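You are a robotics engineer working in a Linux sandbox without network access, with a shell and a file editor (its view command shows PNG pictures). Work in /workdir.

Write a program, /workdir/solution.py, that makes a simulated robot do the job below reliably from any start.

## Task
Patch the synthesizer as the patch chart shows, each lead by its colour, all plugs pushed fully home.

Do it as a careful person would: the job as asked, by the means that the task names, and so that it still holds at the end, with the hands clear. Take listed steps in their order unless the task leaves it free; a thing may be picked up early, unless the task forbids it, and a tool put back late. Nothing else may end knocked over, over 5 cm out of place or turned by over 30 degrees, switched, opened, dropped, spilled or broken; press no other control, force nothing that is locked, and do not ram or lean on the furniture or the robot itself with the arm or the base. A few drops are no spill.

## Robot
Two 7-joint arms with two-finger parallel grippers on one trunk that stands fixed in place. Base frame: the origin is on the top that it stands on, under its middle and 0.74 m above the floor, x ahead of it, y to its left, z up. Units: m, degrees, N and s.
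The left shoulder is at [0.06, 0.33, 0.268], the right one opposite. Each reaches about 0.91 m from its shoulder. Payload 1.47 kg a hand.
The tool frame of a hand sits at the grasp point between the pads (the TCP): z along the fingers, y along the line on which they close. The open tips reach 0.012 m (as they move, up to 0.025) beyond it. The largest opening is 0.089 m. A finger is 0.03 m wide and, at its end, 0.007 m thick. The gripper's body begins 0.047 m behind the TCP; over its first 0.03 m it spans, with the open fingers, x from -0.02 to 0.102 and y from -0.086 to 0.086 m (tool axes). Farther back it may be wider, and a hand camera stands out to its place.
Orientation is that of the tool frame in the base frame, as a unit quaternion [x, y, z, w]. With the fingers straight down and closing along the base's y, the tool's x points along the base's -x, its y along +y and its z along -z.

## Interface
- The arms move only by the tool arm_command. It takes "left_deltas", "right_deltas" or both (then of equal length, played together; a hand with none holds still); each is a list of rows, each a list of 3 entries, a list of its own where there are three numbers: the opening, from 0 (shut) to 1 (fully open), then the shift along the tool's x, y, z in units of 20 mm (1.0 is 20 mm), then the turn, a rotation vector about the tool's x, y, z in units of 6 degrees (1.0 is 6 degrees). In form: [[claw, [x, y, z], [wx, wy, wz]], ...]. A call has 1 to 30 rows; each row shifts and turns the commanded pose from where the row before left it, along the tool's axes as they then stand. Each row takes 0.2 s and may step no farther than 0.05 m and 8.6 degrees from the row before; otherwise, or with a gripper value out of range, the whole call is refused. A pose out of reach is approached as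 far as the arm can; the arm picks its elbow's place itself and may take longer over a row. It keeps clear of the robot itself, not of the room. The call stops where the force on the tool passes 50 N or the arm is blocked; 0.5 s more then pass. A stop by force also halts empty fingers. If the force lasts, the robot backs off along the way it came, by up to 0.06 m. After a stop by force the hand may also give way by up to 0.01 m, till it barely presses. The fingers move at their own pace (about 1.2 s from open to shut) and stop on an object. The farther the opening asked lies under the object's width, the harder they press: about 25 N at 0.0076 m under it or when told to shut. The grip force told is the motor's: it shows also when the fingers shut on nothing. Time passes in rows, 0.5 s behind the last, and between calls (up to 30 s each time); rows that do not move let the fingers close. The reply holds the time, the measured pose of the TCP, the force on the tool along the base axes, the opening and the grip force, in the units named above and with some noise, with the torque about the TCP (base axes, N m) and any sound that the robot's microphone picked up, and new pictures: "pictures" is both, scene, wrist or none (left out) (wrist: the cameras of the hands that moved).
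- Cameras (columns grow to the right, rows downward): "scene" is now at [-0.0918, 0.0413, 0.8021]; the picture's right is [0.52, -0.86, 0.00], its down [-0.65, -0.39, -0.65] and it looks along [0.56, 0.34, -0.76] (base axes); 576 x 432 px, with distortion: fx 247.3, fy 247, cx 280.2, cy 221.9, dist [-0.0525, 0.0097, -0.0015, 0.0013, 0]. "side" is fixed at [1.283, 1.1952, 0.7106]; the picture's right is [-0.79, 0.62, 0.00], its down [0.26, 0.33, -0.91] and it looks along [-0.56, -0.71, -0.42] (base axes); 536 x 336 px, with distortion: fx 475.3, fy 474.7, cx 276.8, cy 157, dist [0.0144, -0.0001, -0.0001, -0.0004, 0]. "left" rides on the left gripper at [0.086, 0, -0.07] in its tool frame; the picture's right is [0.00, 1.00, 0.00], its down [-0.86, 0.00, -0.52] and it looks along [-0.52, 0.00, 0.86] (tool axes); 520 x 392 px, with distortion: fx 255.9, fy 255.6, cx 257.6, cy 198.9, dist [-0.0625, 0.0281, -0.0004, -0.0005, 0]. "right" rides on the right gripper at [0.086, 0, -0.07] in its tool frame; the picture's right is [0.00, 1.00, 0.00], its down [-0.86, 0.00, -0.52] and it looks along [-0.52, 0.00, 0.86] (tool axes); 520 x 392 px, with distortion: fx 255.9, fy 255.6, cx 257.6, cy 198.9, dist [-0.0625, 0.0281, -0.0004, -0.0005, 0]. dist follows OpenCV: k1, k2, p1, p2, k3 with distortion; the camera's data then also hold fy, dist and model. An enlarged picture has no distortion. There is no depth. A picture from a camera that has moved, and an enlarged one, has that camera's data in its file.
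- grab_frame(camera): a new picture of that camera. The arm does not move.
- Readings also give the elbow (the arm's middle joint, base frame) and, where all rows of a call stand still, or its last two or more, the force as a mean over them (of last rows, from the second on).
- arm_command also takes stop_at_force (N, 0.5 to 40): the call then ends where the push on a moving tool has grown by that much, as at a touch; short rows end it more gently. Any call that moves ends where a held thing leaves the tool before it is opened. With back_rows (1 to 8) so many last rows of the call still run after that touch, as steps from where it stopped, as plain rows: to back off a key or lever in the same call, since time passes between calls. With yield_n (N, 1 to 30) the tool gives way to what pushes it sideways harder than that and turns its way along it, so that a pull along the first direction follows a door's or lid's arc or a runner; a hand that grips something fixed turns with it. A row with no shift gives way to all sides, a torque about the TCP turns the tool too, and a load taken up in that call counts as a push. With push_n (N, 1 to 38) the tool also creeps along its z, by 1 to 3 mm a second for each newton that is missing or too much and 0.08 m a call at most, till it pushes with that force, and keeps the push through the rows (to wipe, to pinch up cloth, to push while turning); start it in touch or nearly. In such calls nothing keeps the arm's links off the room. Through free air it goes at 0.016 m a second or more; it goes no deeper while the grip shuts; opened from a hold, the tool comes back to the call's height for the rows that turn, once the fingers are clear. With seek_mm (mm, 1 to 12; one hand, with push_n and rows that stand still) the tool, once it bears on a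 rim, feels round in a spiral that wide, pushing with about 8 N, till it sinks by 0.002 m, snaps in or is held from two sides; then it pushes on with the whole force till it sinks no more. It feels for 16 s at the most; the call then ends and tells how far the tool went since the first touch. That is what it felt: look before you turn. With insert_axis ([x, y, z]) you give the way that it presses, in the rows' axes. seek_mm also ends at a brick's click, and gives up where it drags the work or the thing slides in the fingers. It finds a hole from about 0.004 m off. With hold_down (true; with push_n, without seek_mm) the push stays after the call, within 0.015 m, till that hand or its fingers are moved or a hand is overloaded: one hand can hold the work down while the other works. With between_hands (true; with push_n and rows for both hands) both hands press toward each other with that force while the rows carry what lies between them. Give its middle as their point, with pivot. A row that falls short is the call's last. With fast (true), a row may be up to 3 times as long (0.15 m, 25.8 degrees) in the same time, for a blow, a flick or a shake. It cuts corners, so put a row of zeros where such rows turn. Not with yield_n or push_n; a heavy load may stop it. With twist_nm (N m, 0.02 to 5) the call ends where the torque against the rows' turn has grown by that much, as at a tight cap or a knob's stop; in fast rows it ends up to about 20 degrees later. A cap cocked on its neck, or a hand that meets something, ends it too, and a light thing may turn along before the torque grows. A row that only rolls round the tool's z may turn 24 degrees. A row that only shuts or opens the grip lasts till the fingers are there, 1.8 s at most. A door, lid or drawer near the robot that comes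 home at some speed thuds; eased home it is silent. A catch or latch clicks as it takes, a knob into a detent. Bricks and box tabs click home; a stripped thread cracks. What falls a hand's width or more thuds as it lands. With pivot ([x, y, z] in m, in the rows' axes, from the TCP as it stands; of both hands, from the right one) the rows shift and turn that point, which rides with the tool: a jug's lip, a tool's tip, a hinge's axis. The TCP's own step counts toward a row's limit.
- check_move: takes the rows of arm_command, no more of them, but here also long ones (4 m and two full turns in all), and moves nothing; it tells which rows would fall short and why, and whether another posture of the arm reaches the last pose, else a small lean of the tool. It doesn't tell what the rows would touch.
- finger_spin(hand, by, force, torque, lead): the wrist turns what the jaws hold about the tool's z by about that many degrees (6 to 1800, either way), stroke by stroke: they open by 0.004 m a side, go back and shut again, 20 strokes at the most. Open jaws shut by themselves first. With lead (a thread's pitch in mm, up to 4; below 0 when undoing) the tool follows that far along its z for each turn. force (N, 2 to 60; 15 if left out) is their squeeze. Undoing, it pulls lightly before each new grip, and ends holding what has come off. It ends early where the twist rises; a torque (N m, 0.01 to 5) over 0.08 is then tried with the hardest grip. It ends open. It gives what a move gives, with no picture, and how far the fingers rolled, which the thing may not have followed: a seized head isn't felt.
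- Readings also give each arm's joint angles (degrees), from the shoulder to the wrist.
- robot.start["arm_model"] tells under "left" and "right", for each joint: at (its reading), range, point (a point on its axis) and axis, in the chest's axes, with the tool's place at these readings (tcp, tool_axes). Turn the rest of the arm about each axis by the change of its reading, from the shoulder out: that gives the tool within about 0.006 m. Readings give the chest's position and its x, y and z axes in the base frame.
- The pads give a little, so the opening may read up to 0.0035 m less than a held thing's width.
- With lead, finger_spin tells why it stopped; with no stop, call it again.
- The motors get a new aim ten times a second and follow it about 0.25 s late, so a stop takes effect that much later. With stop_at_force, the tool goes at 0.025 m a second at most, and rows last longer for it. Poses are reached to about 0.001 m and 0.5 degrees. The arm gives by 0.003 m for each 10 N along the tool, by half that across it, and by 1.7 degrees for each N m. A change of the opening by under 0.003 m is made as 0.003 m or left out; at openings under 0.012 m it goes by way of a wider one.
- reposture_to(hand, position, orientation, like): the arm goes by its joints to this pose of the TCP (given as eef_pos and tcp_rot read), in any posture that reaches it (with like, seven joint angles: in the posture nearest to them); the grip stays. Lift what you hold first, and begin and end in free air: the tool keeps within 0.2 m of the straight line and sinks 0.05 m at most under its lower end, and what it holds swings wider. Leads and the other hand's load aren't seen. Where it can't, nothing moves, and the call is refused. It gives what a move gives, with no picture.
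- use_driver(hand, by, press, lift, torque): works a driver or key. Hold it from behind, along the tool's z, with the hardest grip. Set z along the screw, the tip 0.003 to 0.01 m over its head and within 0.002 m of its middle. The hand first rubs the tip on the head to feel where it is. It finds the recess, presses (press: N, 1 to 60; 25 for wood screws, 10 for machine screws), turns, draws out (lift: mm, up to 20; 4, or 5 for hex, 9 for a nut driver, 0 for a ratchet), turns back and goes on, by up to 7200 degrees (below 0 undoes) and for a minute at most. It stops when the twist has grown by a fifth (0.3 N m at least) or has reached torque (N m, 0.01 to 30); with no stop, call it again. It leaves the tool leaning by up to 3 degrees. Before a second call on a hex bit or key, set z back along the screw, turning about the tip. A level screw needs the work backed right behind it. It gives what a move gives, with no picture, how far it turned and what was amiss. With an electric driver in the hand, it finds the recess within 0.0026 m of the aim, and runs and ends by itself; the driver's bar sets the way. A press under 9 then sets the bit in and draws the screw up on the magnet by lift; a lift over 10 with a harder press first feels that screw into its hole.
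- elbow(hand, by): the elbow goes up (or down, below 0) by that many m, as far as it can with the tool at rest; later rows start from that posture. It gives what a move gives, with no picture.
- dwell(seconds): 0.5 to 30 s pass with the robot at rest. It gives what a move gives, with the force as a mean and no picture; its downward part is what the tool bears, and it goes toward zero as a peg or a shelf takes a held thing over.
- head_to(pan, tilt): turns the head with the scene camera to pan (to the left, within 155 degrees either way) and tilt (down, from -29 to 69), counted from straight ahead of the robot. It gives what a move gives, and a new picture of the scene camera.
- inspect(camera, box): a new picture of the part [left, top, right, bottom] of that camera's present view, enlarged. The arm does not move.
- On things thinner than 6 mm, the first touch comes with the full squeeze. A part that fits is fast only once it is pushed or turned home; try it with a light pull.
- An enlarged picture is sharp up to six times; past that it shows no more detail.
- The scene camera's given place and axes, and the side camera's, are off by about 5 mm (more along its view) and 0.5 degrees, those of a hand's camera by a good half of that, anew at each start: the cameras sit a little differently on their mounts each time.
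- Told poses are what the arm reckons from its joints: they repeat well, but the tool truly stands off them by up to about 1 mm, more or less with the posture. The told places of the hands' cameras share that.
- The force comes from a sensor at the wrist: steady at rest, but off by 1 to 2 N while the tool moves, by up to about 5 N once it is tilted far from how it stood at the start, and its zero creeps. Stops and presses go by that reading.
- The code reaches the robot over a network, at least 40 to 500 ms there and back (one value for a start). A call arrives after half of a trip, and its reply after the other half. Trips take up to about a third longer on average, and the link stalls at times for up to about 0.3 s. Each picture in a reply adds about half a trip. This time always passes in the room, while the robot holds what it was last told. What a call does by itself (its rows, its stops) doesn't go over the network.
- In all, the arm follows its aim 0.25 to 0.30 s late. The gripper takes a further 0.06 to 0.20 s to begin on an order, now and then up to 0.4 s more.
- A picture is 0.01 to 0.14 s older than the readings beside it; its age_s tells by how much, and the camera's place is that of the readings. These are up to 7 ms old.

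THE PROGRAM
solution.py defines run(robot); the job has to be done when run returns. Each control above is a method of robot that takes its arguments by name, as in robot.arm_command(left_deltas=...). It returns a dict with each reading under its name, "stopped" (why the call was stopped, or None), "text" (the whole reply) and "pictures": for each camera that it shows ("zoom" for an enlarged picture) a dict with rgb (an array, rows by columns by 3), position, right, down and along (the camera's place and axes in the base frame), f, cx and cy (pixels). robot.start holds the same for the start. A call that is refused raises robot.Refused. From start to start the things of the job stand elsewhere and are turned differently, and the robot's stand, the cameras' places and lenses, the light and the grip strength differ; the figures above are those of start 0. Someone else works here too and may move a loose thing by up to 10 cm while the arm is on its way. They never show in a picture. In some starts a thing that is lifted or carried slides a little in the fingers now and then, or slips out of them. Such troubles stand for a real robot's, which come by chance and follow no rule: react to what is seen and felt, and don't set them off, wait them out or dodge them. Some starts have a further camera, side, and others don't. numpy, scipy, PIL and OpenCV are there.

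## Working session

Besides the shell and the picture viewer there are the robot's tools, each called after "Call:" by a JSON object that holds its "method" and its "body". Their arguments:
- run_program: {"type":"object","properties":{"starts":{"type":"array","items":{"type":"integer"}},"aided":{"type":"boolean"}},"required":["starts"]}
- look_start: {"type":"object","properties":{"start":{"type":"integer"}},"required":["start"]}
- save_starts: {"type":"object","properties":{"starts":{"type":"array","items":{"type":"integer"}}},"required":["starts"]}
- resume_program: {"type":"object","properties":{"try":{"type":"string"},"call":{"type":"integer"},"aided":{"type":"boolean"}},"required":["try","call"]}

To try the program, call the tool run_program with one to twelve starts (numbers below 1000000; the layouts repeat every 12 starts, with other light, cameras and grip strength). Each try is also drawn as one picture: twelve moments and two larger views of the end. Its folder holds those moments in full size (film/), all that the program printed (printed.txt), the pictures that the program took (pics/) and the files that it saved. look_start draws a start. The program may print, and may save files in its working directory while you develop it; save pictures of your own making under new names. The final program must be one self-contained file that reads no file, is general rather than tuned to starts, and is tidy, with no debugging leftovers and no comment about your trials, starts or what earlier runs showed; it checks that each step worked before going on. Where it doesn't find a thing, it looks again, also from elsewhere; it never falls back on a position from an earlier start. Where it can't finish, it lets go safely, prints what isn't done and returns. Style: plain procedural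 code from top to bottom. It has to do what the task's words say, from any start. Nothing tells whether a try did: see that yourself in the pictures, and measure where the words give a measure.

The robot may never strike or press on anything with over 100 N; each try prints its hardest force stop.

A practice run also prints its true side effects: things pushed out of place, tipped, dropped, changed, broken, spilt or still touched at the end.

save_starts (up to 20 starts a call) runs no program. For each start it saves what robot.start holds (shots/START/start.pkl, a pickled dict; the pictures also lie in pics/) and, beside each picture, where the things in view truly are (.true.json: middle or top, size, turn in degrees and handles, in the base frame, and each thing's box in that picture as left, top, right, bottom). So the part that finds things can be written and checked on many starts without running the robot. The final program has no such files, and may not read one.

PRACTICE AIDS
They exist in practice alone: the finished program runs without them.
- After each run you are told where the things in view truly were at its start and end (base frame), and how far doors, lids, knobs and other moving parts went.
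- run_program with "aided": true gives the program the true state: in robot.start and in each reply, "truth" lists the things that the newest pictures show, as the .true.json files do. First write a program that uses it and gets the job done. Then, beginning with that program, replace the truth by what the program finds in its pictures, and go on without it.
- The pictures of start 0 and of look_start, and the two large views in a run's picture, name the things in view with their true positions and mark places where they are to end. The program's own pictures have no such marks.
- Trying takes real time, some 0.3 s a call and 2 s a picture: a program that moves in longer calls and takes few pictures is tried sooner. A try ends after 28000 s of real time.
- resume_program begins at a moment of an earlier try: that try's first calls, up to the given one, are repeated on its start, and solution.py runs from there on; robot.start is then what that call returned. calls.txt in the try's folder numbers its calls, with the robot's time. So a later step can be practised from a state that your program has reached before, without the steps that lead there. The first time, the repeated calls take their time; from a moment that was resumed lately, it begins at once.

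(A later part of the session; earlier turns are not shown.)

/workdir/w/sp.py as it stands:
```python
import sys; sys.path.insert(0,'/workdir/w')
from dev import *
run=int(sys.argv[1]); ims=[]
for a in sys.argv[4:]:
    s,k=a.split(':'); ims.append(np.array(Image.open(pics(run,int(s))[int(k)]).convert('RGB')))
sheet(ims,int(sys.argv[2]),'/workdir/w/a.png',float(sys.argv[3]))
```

```bash
cd /workdir && f(){ awk -v a=$2 -v b=$3 '$1>=a && $1<=b' runs/026_start$1/log.txt | grep -E "grab_frame (left|right)|aim|stopped|held" | cut -c1-135; echo; }; f 128 460 474; f 128 830 842; f 115 1252 1274; f 115 1337 1344; f 115 1415 1431
```

```text
 464.9    #389 grab_frame left pic 91
 468.9    #392 grab_frame left pic 93
 468.9 aim [0.5578, 0.3245, 0.0194] -74.6784 pitch -0.0704 1.0 crowded
 473.9    #396 arm L [0.5606, 0.3185, 0.0501] [39, 27, -39, 120, 26, 41, -91] F [0.1, -0.6, 1.4] 0.0205 stopped in row 6 (left hand): t

 833.6    #679 grab_frame left pic 166
 837.5    #682 grab_frame left pic 168
 837.5 aim [0.5632, 0.3335, 0.0226] -82.7998 pitch 9.3471 1.0 
 841.9    #686 arm L [0.565, 0.3294, 0.0461] [36, 28, -37, 119, 26, 40, -100] F [0.1, 0.1, 2.5] 0.0267 stopped in row 7 (left hand): th

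1256.2    #1006 grab_frame left pic 226
1260.3    #1009 grab_frame left pic 228
1260.3 aim [0.5172, 0.1232, 0.0184] -39.8508 pitch -0.1283 1.0 
1269.5 held [-5.0575, 0.0783, 22.4452] 0.4397 0.9231 0.3236 was [-6.0566, -0.0, 22.4405] -0.5447
1273.2    #1015 arm L [0.5202, 0.12, 0.0985] [46, 18, -22, 118, 9, 45, -21] F [-3.5, 0.7, -4.4] 0.0032 stopped in row 2 (left hand): th

1343.6    #1061 grab_frame right pic 248

1421.2    #1120 grab_frame left pic 273
1425.2    #1123 grab_frame left pic 275
1425.2 aim [0.5506, 0.0072, 0.0209] -133.9146 pitch 12.993 0.7963 crowded
1430.3    #1127 arm L [0.5452, 0.0019, 0.0503] [48, 36, -17, 99, 13, 47, -107] F [-2.2, 0.5, 0.8] 0.0209 stopped in row 7 (left hand): 
```

```bash
cd /workdir && python3 w/sp.py 026 3 0.9 128:93 128:168 115:228 115:248 115:275 115:226
```

```text
(no output)
```

View /workdir/w/a.png

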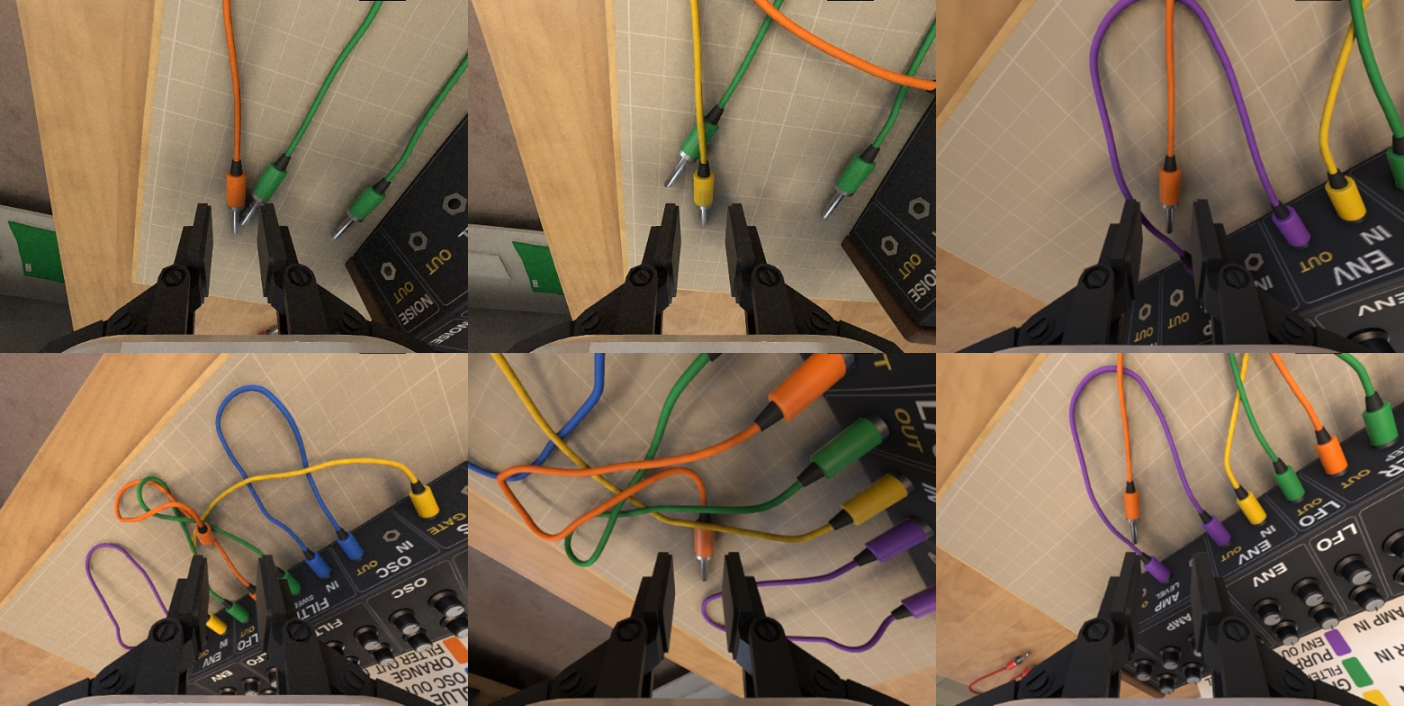

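```bash
cd /workdir; ls; wc -l src/*.py; cat src/a_head.py src/i_plan.py
```

```text
build.py
pics
runs
shots
solution.py
src
start0
w
   92 src/a_head.py
  205 src/b_arm.py
  132 src/c_move.py
   87 src/d_cam.py
   95 src/e_chart.py
  113 src/f_panel.py
  163 src/g_plugs.py
  179 src/h_survey.py
  190 src/i_plan.py
  346 src/j_handle.py
   19 src/y_dev.py
  108 src/z_main.py
 1729 total
"""Patch the synthesizer as its patch chart shows.

A hand camera reads the chart and finds the jacks. Each lead is then taken
plug by plug: one hand sets the plug in its jack and pushes it home while the
other one braces the synthesizer from behind. Lengths are in metres, angles in
degrees and forces in newtons.
"""
import cv2
import numpy as np
from scipy.ndimage import gaussian_filter1d
from scipy.optimize import least_squares
from scipy.sparse.csgraph import dijkstra, minimum_spanning_tree
from scipy.spatial.distance import cdist
from scipy.spatial.transform import Rotation

HANDS = ("left", "right")
SIDE = {"left": 1.0, "right": -1.0}
OTHER = {"left": "right", "right": "left"}
UP = np.array([0.0, 0.0, 1.0])
STILL = [0.0, 0.0, 0.0]

# The hand, with balls (x, y, z and radius) that fill its body and the corners of its underside, and the arm's foot.
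FULL_OPENING = 0.089
FINGER_TIP = 0.025
FINGER_THICKNESS = 0.007
FINGER_CORNER = (0.015, 0.0444, 0.0101)
HAND_BALLS = np.array([[0.0, 0.0, -0.085, 0.042], [0.0, 0.0, -0.14, 0.042], [0.0, 0.0, -0.22, 0.052],
                       [0.086, 0.0, -0.07, 0.025]])
HAND_CORNERS = np.array([[x, y * side, z] for side in (1.0, -1.0) for x, y, z in (
    (0.015, 0.022, 0.025), (-0.015, 0.022, 0.025), (0.015, 0.034, -0.04), (-0.015, 0.034, -0.04),
    (-0.02, 0.046, -0.048), (0.102, 0.025, -0.048))])
FOOT_RADIUS = 0.065
LEAST_CLEARANCE = 0.016

# The synthesizer. Places on it are given along the row of jacks, out from the panel and up.
JACKS = 14
PITCH = 0.034
JACK_HEIGHT = 0.048
CASE_DEPTH = 0.110
CASE_HEIGHT = 0.085
KNOB_HEIGHT = 0.098
KNOB_ROWS = (-0.045, -0.085)
MAT_HEIGHT = 0.012
BRACE_HEIGHT = 0.094

# The chart, from the middle of its row of dots.
DOT_HEIGHT = 0.19
CHART_MARGIN = 0.2
CHART_WIDTH = 0.42
CHART_SLOPE = (0.135, -0.267)
CHART_TOP = (-0.036, 0.077)

# A plug, along its axis from the middle of its barrel; the cable leaves on the plus side.
BARREL_RADIUS = 0.0068
BARREL_ENDS = (-0.0129, 0.01245)
SLEEVE_RADII = (0.0045, 0.003)
SLEEVE_END = 0.0224
CABLE_RADIUS = 0.002
COLLAR = -0.0155
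PIN_TIP = -0.0455
LYING_HEIGHTS = (0.007, MAT_HEIGHT + 0.007)

# The grip on a plug: the opening before and after it, and the TCP behind and above the barrel's middle.
GRIP_OPENING = 0.027
RELEASE_OPENING = 0.021
CABLE_OPENING = 0.013
GRIP_BACK = 0.0055
GRIP_DEPTH = 0.020

# The ways to take a plug, the best first: the hand's roll round the plug, and whether the wrist is folded under.
GRIPS = ((0.0, False), (7.0, False), (-7.0, False), (13.0, False), (-13.0, False), (0.0, True))

# A lead that hangs by one plug: how far behind the TCP the other one hangs, and the way that lays it down
# stretched out, as distances from the place where that plug comes to lie, heights of the TCP and lengths of
# the steps. It touches down slowly, so that the mat brakes its swing.
HANG_BEHIND = 0.062
LAYING_WAY = ((-0.035, 0.44, 0.02), (-0.035, 0.388, 0.02), (-0.025, 0.362, 0.001), (0.10, 0.30, 0.02), (0.20, 0.18, 0.02))
CARRY_HEIGHT = 0.155

# For each colour: its range of hues, the channel that is strong in it, the one that is weak, and
# by what share of the brightness they differ at least.
COLOURS = {"red": (-20, 12, 0, 1, 0.46), "orange": (12, 32, 0, 1, 0.37), "yellow": (33, 65, 1, 2, 0.36),
           "green": (80, 170, 1, 0, 0.20), "blue": (195, 248, 2, 0, 0.30), "purple": (252, 330, 2, 1, 0.20)}

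# What is known so far: the last readings, the arms, the chart, the panel and the leads.
S = {}


class Setback(Exception):
    """A step did not work out and has to be tried anew."""


# ---------------------------------------------------------------- planning

def tries(plug, hand=None):
    """How often a plug has been gone for in vain where it lies now."""
    return sum(colour == plug["colour"] and hand in (None, user) and np.linalg.norm(place - plug["centre"]) < 0.015
               for colour, user, place in S["tried"])


def next_lead(loose):
    """A lead that is begun; else a short and near one whose loop will cover no loose plugs."""
    def cost(colour):
        first, last = np.array(S["jacks"][colour]) * PITCH
        others = [from_panel(plug["centre"]) for name, plugs in loose.items() if name != colour for plug in plugs]
        covered = sum(first - 0.03 < along < last + 0.03 and 0.0 < out < 0.22 for along, out, _ in others)
        way = min([abs(from_panel(plug["centre"])[0] - (first + last) / 2) for plug in loose[colour]], default=1.0)
        return 10.0 * len(open_jacks(colour)) + 2.0 * covered + 5.0 * (last - first) + 2.5 * way + S["goes"][colour]

    return min(loose, key=cost)


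def grip_pose(plug, grip):
    """Where the tool takes a lying plug, with the cable on the camera's side and both fingertips off the table."""
    R = tool_down(heading(plug["axis"]), 0.0, grip[0])
    return plug["centre"] - R @ [-GRIP_BACK, 0.0, GRIP_DEPTH + 0.012 * abs(R[2, 1])], R


def grip_posture(hand, plug, grip):
    """A posture well above a plug, and a little aside, from which the hand can come down on it; or None."""
    p, R = grip_pose(plug, grip)
    if meets_case(p, R):
        return None
    outward = (p - S["arms"][hand]["points"][0]) * [1.0, 1.0, 0.0]
    aside = R[:, 1] * np.sign(R[:, 1] @ outward) * np.sign(0.45 - np.linalg.norm(outward))
    return best_posture(hand, p + 0.035 * aside - 0.115 * R[:, 2], R, (p, R), folded=grip[1])


def best_grip(hand, plug):
    return next((grip for grip in GRIPS if grip_posture(hand, plug, grip) is not None), None)


def level_pose(tip, yaw, roll=0.0):
    """The tool's pose that holds its plug, or one gripped as usual, level and with the tip at a place."""
    centre, axis = np.array([-GRIP_BACK, 0.0, GRIP_DEPTH]), np.array([1.0, 0.0, 0.0])
    if S["held"]:
        centre, axis = S["held"]["centre"], S["held"]["axis"]
    R = tool_down(yaw, 0.0, roll) @ turn([0.0, np.clip(np.degrees(np.arcsin(axis[2])), -20.0, 30.0), 0.0])
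    return tip - R @ (centre + PIN_TIP * axis), R


def jack_pose(jack, roll, out):
    """The tool's pose that sets a plug's tip some way out from a jack."""
    return level_pose(on_panel(jack * PITCH, out, JACK_HEIGHT), S["panel"][1], roll)


def jack_posture(hand, jack):
    """The least roll with which a hand reaches a jack and its posture above that jack, or None."""
    for roll in -SIDE[hand] * np.array([0.0, 10.0, 18.0]):
        p, R = jack_pose(jack, roll, 0.012)
        joints = best_posture(hand, np.r_[p[:2], CARRY_HEIGHT], R, (p, R))
        if joints is not None:
            return roll, joints
    return None


def brace_posture(hand, jack):
    """A pose behind the case, as nearly behind a jack as the arms allow, and the posture above it; or None."""
    R = tool_down(S["panel"][1] - 90.0 * SIDE[hand], -35.0)
    for folded in (False, True):
        for aside in (0.0, 0.03, -0.03, 0.06, -0.06, 0.1, 0.14):
            along = np.clip(jack * PITCH + aside * SIDE[hand], 0.0, (JACKS - 1) * PITCH)
            p = on_panel(along + 0.02 * SIDE[hand], -CASE_DEPTH - 0.025, BRACE_HEIGHT)
            joints = best_posture(hand, p + 0.1 * UP, R, (p, R), folded)
            if joints is not None and route(hand, joints):
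                return p, R, joints
    return None


def bend(plug, plugs):
    """To which side of a plug, along the row of jacks once it faces the panel, the rest of its lead lies."""
    for other in plugs:
        if other is not plug:
            return float(np.sign(np.cross(plug["axis"], other["centre"] - plug["centre"])[2]))
    return 0.0


def choose_job(plugs):
    """Which hand takes which plug toward which jack, and along which way it lays the lead if need be; or None."""
    if not plugs:
        return None
    jobs, colour = [], plugs[0]["colour"]
    jacks = open_jacks(colour)
    for hand in HANDS:
        grips = [best_grip(hand, plug) for plug in plugs]
        for jack in jacks if any(grips) else []:
            reach = jack_posture(hand, jack)
            spot = choose_spot(colour, hand, jack) if len(jacks) == 2 else (0.0, None)
            for plug, grip in zip(plugs, grips):
                if grip and spot:
                    crossed = bend(plug, plugs) * (np.mean(jacks) - jack) < 0
                    cost = (3.0 * tries(plug, hand) + 2.0 * tries(plug) + min(clutter(plug["centre"], colour), 2.0)
                            + 2.0 * max(3.3 - plug["likeness"], 0.0) - SIDE[hand] * plug["centre"][1]
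                            + 0.1 * abs(grip[0]) + 3.0 * grip[1] + (0.05 * abs(reach[0]) if reach else 7.0)
                            + 0.7 * crossed + spot[0])
                    jobs.append((cost, {"hand": hand, "plug": plug, "grip": grip, "jack": jack, "way": spot[1]}))
    return min(jobs, key=lambda job: job[0])[1] if jobs else None


def tethers(colour):
    """Where a lead's cable leaves those of its plugs that are in their jacks."""
    return [on_panel(jack * PITCH, SLEEVE_END - COLLAR, JACK_HEIGHT) for jack in S["jacks"][colour] if jack in S["home"]]


def clear_places(colour, near):
    """Places on the mat that a lead's loose plug can reach; those that are clear and near a place come first."""
    places = [on_panel(along, out, 0.03) for along in np.arange(-0.05, 0.5, 0.02) for out in (0.12, 0.14)]
    places = [place for place in places if all(np.linalg.norm(place - end) < 0.21 for end in tethers(colour))]
    return sorted(places, key=lambda place: clutter(place, colour) + 4.0 * np.linalg.norm(place - near))


def can_patch(plug, jack):
    return any(grip_posture(hand, plug, GRIPS[0]) is not None and jack_posture(hand, jack) for hand in HANDS)


def choose_spot(colour, hand, jack):
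    """How good the best place is to lay a lead's second plug while the first goes to a jack, and the way; or None."""
    other, yaw = sum(S["jacks"][colour]) - jack, S["panel"][1]
    spots = []
    for along in np.arange(-0.05, JACKS * PITCH + 0.01, 0.02):
        distance = jack * PITCH - along
        for out in (0.10, 0.13):
            if 0.09 < abs(distance) < 0.27:
                crowd = sum(clutter(on_panel(along - np.sign(distance) * ahead, out, 0.0), colour)
                            for ahead in (-0.025, 0.005, 0.035))
                crossed = distance * (jack - other) < 0
                spots.append((crowd + 4.0 * abs(abs(distance) - 0.2) + 0.6 * crossed, along, out, np.sign(distance)))
    best = None
    for cost, along, out, toward in sorted(spots)[:14]:
        if best and cost > best[0]:
            break
        places = [on_panel(along + toward * onward, out - HANG_BEHIND, height) for onward, height, _ in LAYING_WAY]
        way = [leaning_posture(hand, place, yaw) for place in places]
        laid = {"centre": on_panel(along, out, LYING_HEIGHTS[1]), "axis": toward * level(yaw + 90.0)}
        if all(joints is not None for joints in way) and can_patch(laid, other):
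            cost += 3.0 * (1.0 + forward(hand, way[0])[1][2, 2])
            log("spot", colour, hand, jack, along, out, cost)  #DEV
            if best is None or cost < best[0]:
                best = cost, way
    return best


def crowding(leads, colour, place, yaw):
    """How much of the leads is in the way of fingers that take a cable at a place."""
    crowd = 0
    for name, places in leads.items():
        along, across, down = ((places - place) @ tool_down(yaw)).T
        beside = (np.abs(across) < CABLE_OPENING / 2 + FINGER_THICKNESS + 0.001) & (np.abs(along) < 0.017) & (down < 0.004)
        crowd += np.sum(beside & ((np.abs(across) > 0.005) | (name != colour)))
    return 0.05 * np.log1p(crowd / 4.0)


def cable_spots(colour, leads):
    """Spots on a lead's cable, each with the lengths before and beyond it; free ones near its loose end come first."""
    line = centre_line(leads[colour])
    if len(line) < 5:
        raise Setback(f"the {colour} lead is not seen")
    gaps = cdist(line, line)
    start = cdist(tethers(colour) or [np.median(line, axis=0)], line).argmin() % len(line)
    lengths = dijkstra(minimum_spanning_tree(gaps * (gaps < 0.032)), directed=False, indices=start)
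    lengths[np.isinf(lengths)] = 0.0
    spots = []
    for place, length, near in zip(line, lengths, gaps < 0.016):
        onward = (lengths[near] - lengths[near].mean()) @ line[near]
        if length > 0.08 and near.sum() > 3 and abs(onward[2]) < np.linalg.norm(onward[:2]):
            spot = {"colour": colour, "centre": place, "onward": level(heading(onward)),
                    "before": length, "beyond": lengths.max() - length}
            cost = spot["beyond"] + crowding(leads, colour, place, heading(onward)) + 0.15 * tries(spot)
            spots.append(dict(spot, cost=cost))
    return sorted(spots, key=lambda spot: spot["cost"])


def choose_tow(colour, leads):
    """A hand and the best spot on a lead's cable that it can take."""
    for spot in cable_spots(colour, leads)[:40]:
        for hand in sorted(HANDS, key=lambda hand: -SIDE[hand] * spot["centre"][1]):
            for axis in sorted((spot["onward"], -spot["onward"]), key=lambda axis: -axis[0]):
                if grip_posture(hand, dict(spot, axis=axis), GRIPS[0]) is not None:
                    return hand, dict(spot, axis=axis)
    raise Setback(f"the {colour} lead offers no grip")
```

```bash
cd /workdir; cat src/j_handle.py src/z_main.py
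```

```text
# ---------------------------------------------------------------- handling plugs

def sight(hand, plug, within):
    """The plug as the hand's camera shows it now, and an enlarged view of it."""
    view = photo(hand)
    found = [other for other in plugs_in(view, plug["colour"], plug["centre"][2]) if is_loose(other, view)]
    found = [other for other in found if np.linalg.norm(other["centre"] - plug["centre"]) < within]
    if not found:
        raise Setback(f"the {plug['colour']} plug is not where it was seen")
    plug = min(found, key=lambda other: np.linalg.norm(other["centre"] - plug["centre"]))
    return plug, close_up(hand, view, [plug["centre"] + way * 0.035 for way in map(level, range(0, 360, 90))])


def cable_beside(view, plug):
    """Whether a cable lies where the fingertips will go."""
    side = unit(np.cross(UP, plug["axis"]))
    across = np.r_[np.arange(-0.023, -0.0105, 0.001), np.arange(0.011, 0.0235, 0.001)]
    places = grid(plug["centre"] - 0.004 * UP, plug["axis"], side, np.arange(-0.012, 0.022, 0.001), across)
    return sum((sample(view, purity(view, colour), places, -1) > 0.03).sum() for colour in COLOURS) > 15


def aim_at(hand, plug, grip):
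    """Hover over a plug and measure it from two places."""
    for _ in range(3):
        swing(hand, grip_posture(hand, plug, grip))
        set_grip(hand, GRIP_OPENING)
        guess = plug
        plug, far = sight(hand, guess, 0.025)
        if plug["axis"] @ guess["axis"] > 0.93:
            break
    p, R = grip_pose(plug, grip)
    if glide(hand, p - 0.05 * R[:, 2], R, stop_at_force=6.0)["stopped"]:
        raise Setback(f"something is in the way above the {plug['colour']} plug")
    plug, near = sight(hand, plug, 0.015)
    plug = fit_plug(plug, [far, near], (1.0, 0.01, 5.0, 6.0))
    crowded = cable_beside(near, plug)
    log("aim", plug["centre"], heading(plug["axis"]), "pitch", np.degrees(plug["axis"][2]), plug["match"], "crowded" * bool(crowded))  #DEV
    ground = min(LYING_HEIGHTS, key=lambda height: abs(height + 0.001 - plug["centre"][2]))
    if plug["centre"][2] < ground + 0.005:
        plug = dict(plug, axis=level(heading(plug["axis"])))
        for _ in range(2):
            height = ground + max(BARREL_ENDS[1] * abs(plug["axis"][2]), -PIN_TIP * plug["axis"][2] - 0.0038)
            plug["centre"] = at_height(near, project(near, plug["centre"]), height)[0]
            plug = fit_plug(plug, [near], (1.0, 0.00005, 5.0, 4.0))
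        log("rest", plug["centre"], heading(plug["axis"]), "pitch", np.degrees(plug["axis"][2]), plug["match"])  #DEV
    if plug["match"] < 0.6:
        raise Setback(f"the {plug['colour']} plug is not seen clearly")
    return dict(plug, crowded=crowded)


def holds_plug(hand):
    return 0.012 < grip_width(hand) < 0.0155


def look_at_held(hand):
    """Measure how the plug sits in the fingers."""
    held = S["held"]
    if not holds_plug(hand):
        raise Setback(f"the {held['colour']} plug is not in the fingers")
    view = from_tool(enlarged(hand, [170, 205, 346, 337]), *pose(hand))
    S["held"] = fit_plug(held, [view], (0.001, 0.0002, 0.01, 2.0), sides=False)
    log("held", S["held"]["centre"] * 1e3, np.degrees(S["held"]["axis"][2]), S["held"]["match"], np.abs(S["held"]["misses"]).max() * 1e3, "was", held["centre"] * 1e3, np.degrees(held["axis"][2]))  #DEV


def sits_well():
    """Whether the held plug is clearly seen to stand out far enough, and straight enough, to be pushed home."""
    centre, axis = S["held"]["centre"], S["held"]["axis"]
    corner = np.array([-FINGER_CORNER[0], 0.0, FINGER_TIP if axis[2] < 0 else -0.01])
    return (S["held"]["match"] > 0.6 and -0.2 < axis[2] < 0.3 and 0.008 < centre[2] < 0.0255
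            and 0.001 < (corner - centre) @ axis - COLLAR < 0.016)


def take(hand, plug, p, R):
    """Come down on a plug, shut the fingers and see how it sits."""
    line_up(hand, p - 0.025 * R[:, 2], R)
    glide(hand, p, R, step=0.004, stop_at_force=4.0)
    if np.linalg.norm(pose(hand)[0] - p) > 0.004:
        raise Setback(f"the fingers do not get down to the {plug['colour']} plug")
    set_grip(hand, 0.0)
    p, R = pose(hand)
    S["held"] = {"hand": hand, "colour": plug["colour"], "jack": plug.get("jack"),
                 "centre": (plug["centre"] - p) @ R * [1.0, 0.0, 1.0], "axis": unit(plug["axis"] @ R * [1.0, 0.0, 1.0])}
    look_at_held(hand)


def pick_up(hand, plug, grip):
    plug = aim_at(hand, plug, grip)
    p, R = grip_pose(plug, grip)
    if plug["crowded"]:
        set_grip(hand, RELEASE_OPENING)
    take(hand, plug, p, R)


def carry(hand, p, R=None, **options):
    """Move with a plug in the fingers, which must not catch anywhere or be lost."""
    if glide(hand, p, R, **options)["stopped"] or not holds_plug(hand):
        raise Setback(f"the {S['held']['colour']} lead has caught or slipped")


def bring(hand, joints):
    """Take the held plug to a posture; along a line and feeling for any pull on its cable, if the arm can."""
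    p, R = forward(hand, joints)[:2]
    straight = follow(hand, joints_now(hand), p, R)
    if straight is not None and way_clearance(hand, joints_now(hand), straight, 0.0, 0.0) > 0.008:
        carry(hand, p, R, stop_at_force=6.0)
    swing(hand, joints)


def hang_and_lay(hand, way):
    """Lift the whole lead by the held plug, and let it down along a way, so that the other plug comes to lie."""
    start, end = pose(hand)[0], forward(hand, way[0])[0]
    carry(hand, np.r_[start[:2], 0.22], stop_at_force=7.0)
    places = [np.r_[start[:2], 0.46]] + [np.array([end[0], start[1], 0.48])] * int(from_panel(start)[1] < 0.03)
    for joints in [leaning_posture(hand, place, S["panel"][1]) for place in places] + way[:1]:
        swing(hand, joints)
        if not holds_plug(hand):
            raise Setback(f"the {S['held']['colour']} lead has slipped")
    for joints, (_, _, step) in zip(way[1:], LAYING_WAY[1:]):
        carry(hand, *forward(hand, joints)[:2], step=step)


def put_down(hand, near):
    """Lay the held plug on a clear part of the mat near a place, or else where the hand is, and let go."""
    yaw = S["panel"][1]
    for place in clear_places(S["held"]["colour"], near)[:12]:
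        p, R = level_pose(place + PIN_TIP * level(yaw), yaw)
        joints = best_posture(hand, np.r_[p[:2], CARRY_HEIGHT], R, (p, R))
        if joints is not None and np.linalg.norm((place - near)[:2]) < 0.2:
            carry(hand, np.r_[pose(hand)[0][:2], max(pose(hand)[0][2], 0.14)], stop_at_force=6.0)
            bring(hand, joints)
            break
    touch_down(hand)
    let_go(hand)


def touch_down(hand):
    glide(hand, np.r_[pose(hand)[0][:2], FINGER_TIP], step=0.005, stop_at_force=3.0)


def let_go(hand):
    set_grip(hand, max(RELEASE_OPENING, grip_width(hand) + 0.005))
    S["held"] = None
    p, R = pose(hand)
    glide(hand, p - 0.03 * R[:, 2], step=0.01)


def tow(colour, leads):
    """Take a lead by its cable, close to a plug that cannot be gripped or made out, and move that end to a clear place."""
    hand, spot = choose_tow(colour, leads)
    start = spot["centre"]
    S["tried"].append((colour, hand, start))
    swing(hand, grip_posture(hand, spot, GRIPS[0]))
    set_grip(hand, CABLE_OPENING)
    p, R = grip_pose(spot, GRIPS[0])
    p = p - GRIP_BACK * R[:, 0]
    glide(hand, p + 0.08 * UP, R, stop_at_force=4.0)
    line_up(hand, p + 0.08 * UP, R)
    glide(hand, p - 0.009 * UP, R, step=0.005, stop_at_force=4.0)
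    S["held"] = {"hand": hand, "colour": colour, "jack": None}
    set_grip(hand, 0.0)
    hang = min(spot["beyond"], HANG_BEHIND) * spot["onward"]
    shift = at_most((clear_places(colour, start + hang)[0] - hang - start) * [1.0, 1.0, 0.0], 0.16)
    high = max(KNOB_HEIGHT + 0.012, 0.05 + spot["beyond"])
    log("TOW", colour, hand, "spot", from_panel(start), heading(spot["onward"]), spot["before"], spot["beyond"], spot["cost"], "to", from_panel(start + shift), "z", pose(hand)[0][2], grip_width(hand))  #DEV
    for share, height in ((0.2, high), (1.0, high), (1.0, 0.025)):
        place = np.r_[(start + share * shift)[:2], height]
        for end in tethers(colour):
            place = end + at_most(place - end, 0.8 * spot["before"])
        glide(hand, place + p - start, stop_at_force=4.0)
    let_go(hand)


# ---------------------------------------------------------------- putting plugs in

def held_tip():
    p, R = pose(S["held"]["hand"])
    return p + R @ (S["held"]["centre"] + PIN_TIP * S["held"]["axis"])


def depth():
    """How far the held plug's pin has gone past the mouths of the jacks."""
    return -from_panel(held_tip())[1]


def new_track(hand, p, R):
    """A line for a hand to go in on, and what it feels there with no load on it."""
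    return {"hand": hand, "p": p, "R": R, "force": force(hand), "torque": torque(hand), "push": 0.0, "snapped": False}


def nudge(track, inward):
    """Step the held plug toward the panel: on its track at first, and as the jack leads it once it is in one.

    A hand that braces the case presses back nearly as hard as the plug is pushed.
    """
    hand, out = track["hand"], level(S["panel"][1])
    p, R = pose(hand)
    load = force(hand) - track["force"]
    shift, spin = 0.6 * (track["p"] - p) + 0.00012 * load, 0.8 * turn_between(R, track["R"])
    if depth() > 0.004:
        arm = p - (held_tip() + 0.5 * depth() * out)
        twist = torque(hand) - track["torque"] + np.cross(arm, load)
        twist = np.clip(twist - (twist @ out) * out, -0.4, 0.4)
        shift, spin = 0.00014 * load + np.cross(np.radians(2.5 * twist), arm), 2.5 * twist @ R
        strain = np.linalg.norm(np.cross(load, out)) / 4.0 + np.linalg.norm(twist) / 0.3
        inward *= np.clip(1.6 - strain, 0.2, 1.0) if inward > 0 else 1.0
        log("twist", twist, strain)  #DEV
    rows = {hand + "_deltas": [row(hand, (shift - (shift @ out + inward) * out) @ R, spin)]}
    if S["brace"]:
        other = OTHER[hand]
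        lack = max(track["push"] + 2500.0 * inward - 4.0, 0.5) - (S["brace"]["force"] - force(other)) @ out
        rows[other + "_deltas"] = [row(other, np.clip(0.0003 * lack, -0.003, 0.002) * out @ pose(other)[1])]
    reply = call("arm_command", **rows)
    track["push"] = (force(hand) - track["force"]) @ out
    track["snapped"] |= "snap" in reply["text"]
    log("push", depth() * 1e3, track["push"], (from_panel(pose(hand)[0]) - from_panel(track["p"]))[::2] * 1e3, (force(hand) - track["force"])[1:], (S["brace"]["force"] - force(OTHER[hand])) @ out if S["brace"] else 0.0, turn_between(track["R"], pose(hand)[1]))  #DEV
    if reply["stopped"]:
        raise Setback("a hand was stopped while the plug went in")


def find_hole(hand, jack, roll):
    """Bring the held plug down before its jack and feel its tip into the hole."""
    sight_panel(hand)
    carry(hand, *jack_pose(jack, roll, 0.014), stop_at_force=5.0)
    for higher in (0.0, 0.003, -0.003):
        if jack not in jack_sightings(sight_panel(hand), S["panel"]):
            raise Setback(f"jack {jack + 1} is not seen")
        look_at_held(hand)
        if not sits_well():
            raise Setback("the plug has slid in the fingers")
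        p, R = jack_pose(jack, roll, 0.008)
        p, out = p + higher * UP, level(S["panel"][1])
        glide(hand, p, R, step=0.01)
        track = new_track(hand, p, R)
        for _ in range(20):
            if track["push"] < 3.5 and depth() < 0.006:
                nudge(track, 0.001 if abs(depth()) < 0.003 else 0.002)
        log("HOLE", jack, hand, roll, higher, "depth", depth() * 1e3, track["push"], (from_panel(pose(hand)[0]) - from_panel(p))[::2] * 1e3)  #DEV
        if depth() < 0.005:
            play(hand, [row(hand)] * 3, push_n=6.0, seek_mm=4.0, insert_axis=[float(v) for v in -out @ R])
            log("SEEK", jack, "depth", depth() * 1e3, (from_panel(pose(hand)[0]) - from_panel(p))[::2] * 1e3, turn_between(R, pose(hand)[1]), force(hand) - track["force"])  #DEV
        if depth() > 0.0055:
            return track
        glide(hand, pose(hand)[0] + (0.014 + depth()) * out, R, step=0.005)
    raise Setback(f"the plug does not enter jack {jack + 1}")


def brace(hand, jack):
    """Set a hand's shut fingers against the back of the case, behind a jack."""
    found = brace_posture(hand, jack)
    if found is None:
        raise Setback("the back of the case is out of reach")
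    p, R, joints = found
    set_grip(hand, 0.0)
    swing(hand, joints)
    glide(hand, p + 0.04 * UP, R)
    S["brace"] = {"hand": hand, "force": force(hand)}
    if glide(hand, p, R, step=0.01, stop_at_force=6.0)["stopped"]:
        raise Setback("the bracing hand has met something")
    touched = glide(hand, p + 0.025 * level(S["panel"][1]), step=0.003, stop_at_force=4.0)["stopped"]
    log("BRACE", jack * PITCH, from_panel(pose(hand)[0]), force(hand))  #DEV
    if not touched:
        raise Setback("the back of the case is not felt")


def unbrace():
    hand, S["brace"] = S["brace"]["hand"], None
    glide(hand, pose(hand)[0] - 0.008 * level(S["panel"][1]))
    rise(hand, 0.19)


def push_home(track, jack):
    """Brace the case, push the plug in till it snaps home, take the load off, let go and look."""
    hand, pin = track["hand"], COLLAR - PIN_TIP
    brace(OTHER[hand], jack)
    for _ in range(60):
        snapped = track["snapped"]
        nudge(track, 0.002 if track["push"] < 5.0 else 0.0012)
        if snapped or track["push"] > 36.0 or depth() > pin + 0.005:
            break
    log("PUSHED", track["snapped"], (pin - depth()) * 1e3, track["push"])  #DEV
    for _ in range(8):
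        if track["push"] > 3.0:
            nudge(track, -0.00022 * track["push"])
    let_go(hand)
    unbrace()
    glide(hand, pose(hand)[0] + 0.035 * UP + 0.02 * level(S["panel"][1]))
    proud = stands_out(hand, jack)
    if track["snapped"] and (proud is None or proud < 0.003) or S["unsure"][jack] and proud is not None and proud < 0.002:
        del S["unsure"][jack]


def stands_out(hand, jack):
    """How far the plug in a jack stands out beyond its seat, as a hand's camera above it shows; or None."""
    view = sight_panel(hand)
    barrel, out = on_panel(jack * PITCH, -COLLAR, JACK_HEIGHT), level(S["panel"][1])
    view = close_up(hand, view, [barrel - 0.02 * out, barrel + 0.05 * out], 15)
    fits = [fit_plug({"colour": S["home"][jack], "centre": barrel + more * out, "axis": out}, [view],
                     (1.0, 0.00005, 5.0, 0.1)) for more in (0.0, 0.007, 0.014, 0.021)]
    plug = max(fits, key=lambda plug: plug["match"])
    log("SEAT", jack, (from_panel(plug["centre"]) - from_panel(barrel)) * 1e3, plug["match"])  #DEV
    return float((plug["centre"] - barrel) @ out) if plug["match"] > 0.6 else None


def patch(hand, jack):
    """Take the held plug to its jack and push it home."""
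    reach = jack_posture(hand, jack)
    if reach is None or not sits_well():
        return put_down(hand, on_panel(jack * PITCH, 0.12, 0.0))
    bring(hand, reach[1])
    track = find_hole(hand, jack, reach[0])
    S["held"]["jack"], S["home"][jack], S["unsure"][jack] = jack, S["held"]["colour"], 0
    push_home(track, jack)


def hover_over(jack):
    """Bring a hand above a jack, the other one being out of the way; which hand it is and its roll."""
    for hand in sorted(HANDS, key=lambda hand: -SIDE[hand] * on_panel(jack * PITCH, 0.0, 0.0)[1]):
        park(OTHER[hand])
        reach = jack_posture(hand, jack)
        if reach is not None:
            swing(hand, reach[1])
            return hand, reach[0]
    raise Setback(f"jack {jack + 1} is out of reach")


def press_again(jack):
    """Take a new grip on a plug that may not be home and push it again; if it has come out, it counts as loose."""
    S["unsure"][jack] += 1
    hand, roll = hover_over(jack)
    set_grip(hand, GRIP_OPENING)
    proud = stands_out(hand, jack)
    if proud is None:
        colour = S["home"].pop(jack)
        if jack in jack_sightings(photo(hand), S["panel"]):
            del S["unsure"][jack]
        else:
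            S["home"][jack] = colour
        raise Setback(f"the plug in jack {jack + 1} is not seen")
    out = level(S["panel"][1])
    set_grip(hand, RELEASE_OPENING)
    take(hand, {"colour": S["home"][jack], "jack": jack, "axis": out,
                "centre": on_panel(jack * PITCH, proud - COLLAR, JACK_HEIGHT)},
         *jack_pose(jack, roll, proud - COLLAR + PIN_TIP))
    push_home(new_track(hand, *pose(hand)), jack)


# ---------------------------------------------------------------- the job

def prepare():
    park_both()
    learn_chart()
    for hand in HANDS:
        learn_camera(hand)
    learn_panel()


def place_next_plug():
    """Patch one more plug. A lead is towed elsewhere if it shows no plug to take, and after two goes in vain."""
    keep_state()  #DEV
    loose = survey()
    colour = next_lead(loose)
    S["goes"][colour] += 1
    stubborn = S["goes"][colour] % 3 == 0
    job = None if stubborn else choose_job(loose[colour])
    if job is None:
        near = whereabouts(colour, loose[colour])
        views = look_round(near)
        leads = map_leads(views, near)
        log("MAP", from_panel(near), len(views), {c: len(p) for c, p in leads.items()})  #DEV
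        plugs = [plug for plug in loose_plugs(views, colour) if np.any(cdist([plug["centre"]], leads[colour]) < 0.006)]
        job = None if stubborn else choose_job(plugs)
        if job is None:
            return tow(colour, leads)
    hand, plug = job["hand"], job["plug"]
    log("JOB", colour, hand, job["jack"], job["grip"], plug["centre"], job["way"] and from_panel(forward(hand, job["way"][0])[0]))  #DEV
    S["tried"].append((colour, hand, plug["centre"]))
    pick_up(hand, plug, job["grip"])
    if job["way"]:
        hang_and_lay(hand, job["way"])
    else:
        carry(hand, np.r_[pose(hand)[0][:2], CARRY_HEIGHT], stop_at_force=7.0)
    patch(hand, job["jack"])
    S["tried"].pop()
    S["goes"][colour] = 0


def inspect_all():
    """Look at every plug once more and note those that are not in place."""
    for jack in sorted(S["home"]):
        hand = hover_over(jack)[0]
        set_grip(hand, GRIP_OPENING)
        proud = stands_out(hand, jack)
        if proud is None or proud > 0.003:
            S["unsure"].setdefault(jack, 0)


def free_hands():
    """Let go of everything safely and move both arms out of the way."""
    if S["held"]:
        hand = S["held"]["hand"]
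        if holds_plug(hand) and S["held"]["jack"] is None:
            if from_panel(held_tip())[1] < 0.015 and pose(hand)[0][2] < 0.1 and abs(from_panel(held_tip())[1]) < 0.03:
                glide(hand, pose(hand)[0] + (0.02 + depth()) * level(S["panel"][1]), step=0.005)
            put_down(hand, pose(hand)[0])
        else:
            let_go(hand)
    if S["brace"]:
        unbrace()
    park_both()


def attempt(step, *arguments):
    """Carry out a step; after a setback, get the hands free again. Whether the step worked."""
    try:
        step(*arguments)
        return True
    except (Setback, S["robot"].Refused) as setback:
        log("SETBACK", setback)  #DEV
    for _ in range(2):
        try:
            free_hands()
            break
        except (Setback, S["robot"].Refused):
            if S["held"]:
                let_go(S["held"]["hand"])
    return False


def run(robot):
    wake(robot)
    if "RESUME" in globals():  #DEV
        S.update(RESUME)  #DEV
    elif not any(attempt(prepare) for _ in range(2)):  #DEV
        return  #DEV
    if "panel" not in S and not any(attempt(prepare) for _ in range(2)):
        print("Not done: no lead is patched.")
        return
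    inspected = False
    for _ in range(40):
        doubtful = [jack for jack, presses in S["unsure"].items() if presses < 3]
        if doubtful:
            attempt(press_again, doubtful[0])
        elif any(open_jacks(colour) for colour in COLOURS):
            attempt(place_next_plug)
            inspected = False
        elif not inspected:
            inspected = attempt(inspect_all)
        else:
            break
    attempt(free_hands)
    photo("scene")  #DEV
    faults = [f"no {colour} plug is in jack {jack + 1}" for colour in COLOURS for jack in open_jacks(colour)]
    faults += [f"the plug in jack {jack + 1} may not be fully home" for jack in S["unsure"]]
    print("Not done: " + "; ".join(faults) + "." if faults else "All leads are patched and every plug is home.")
```

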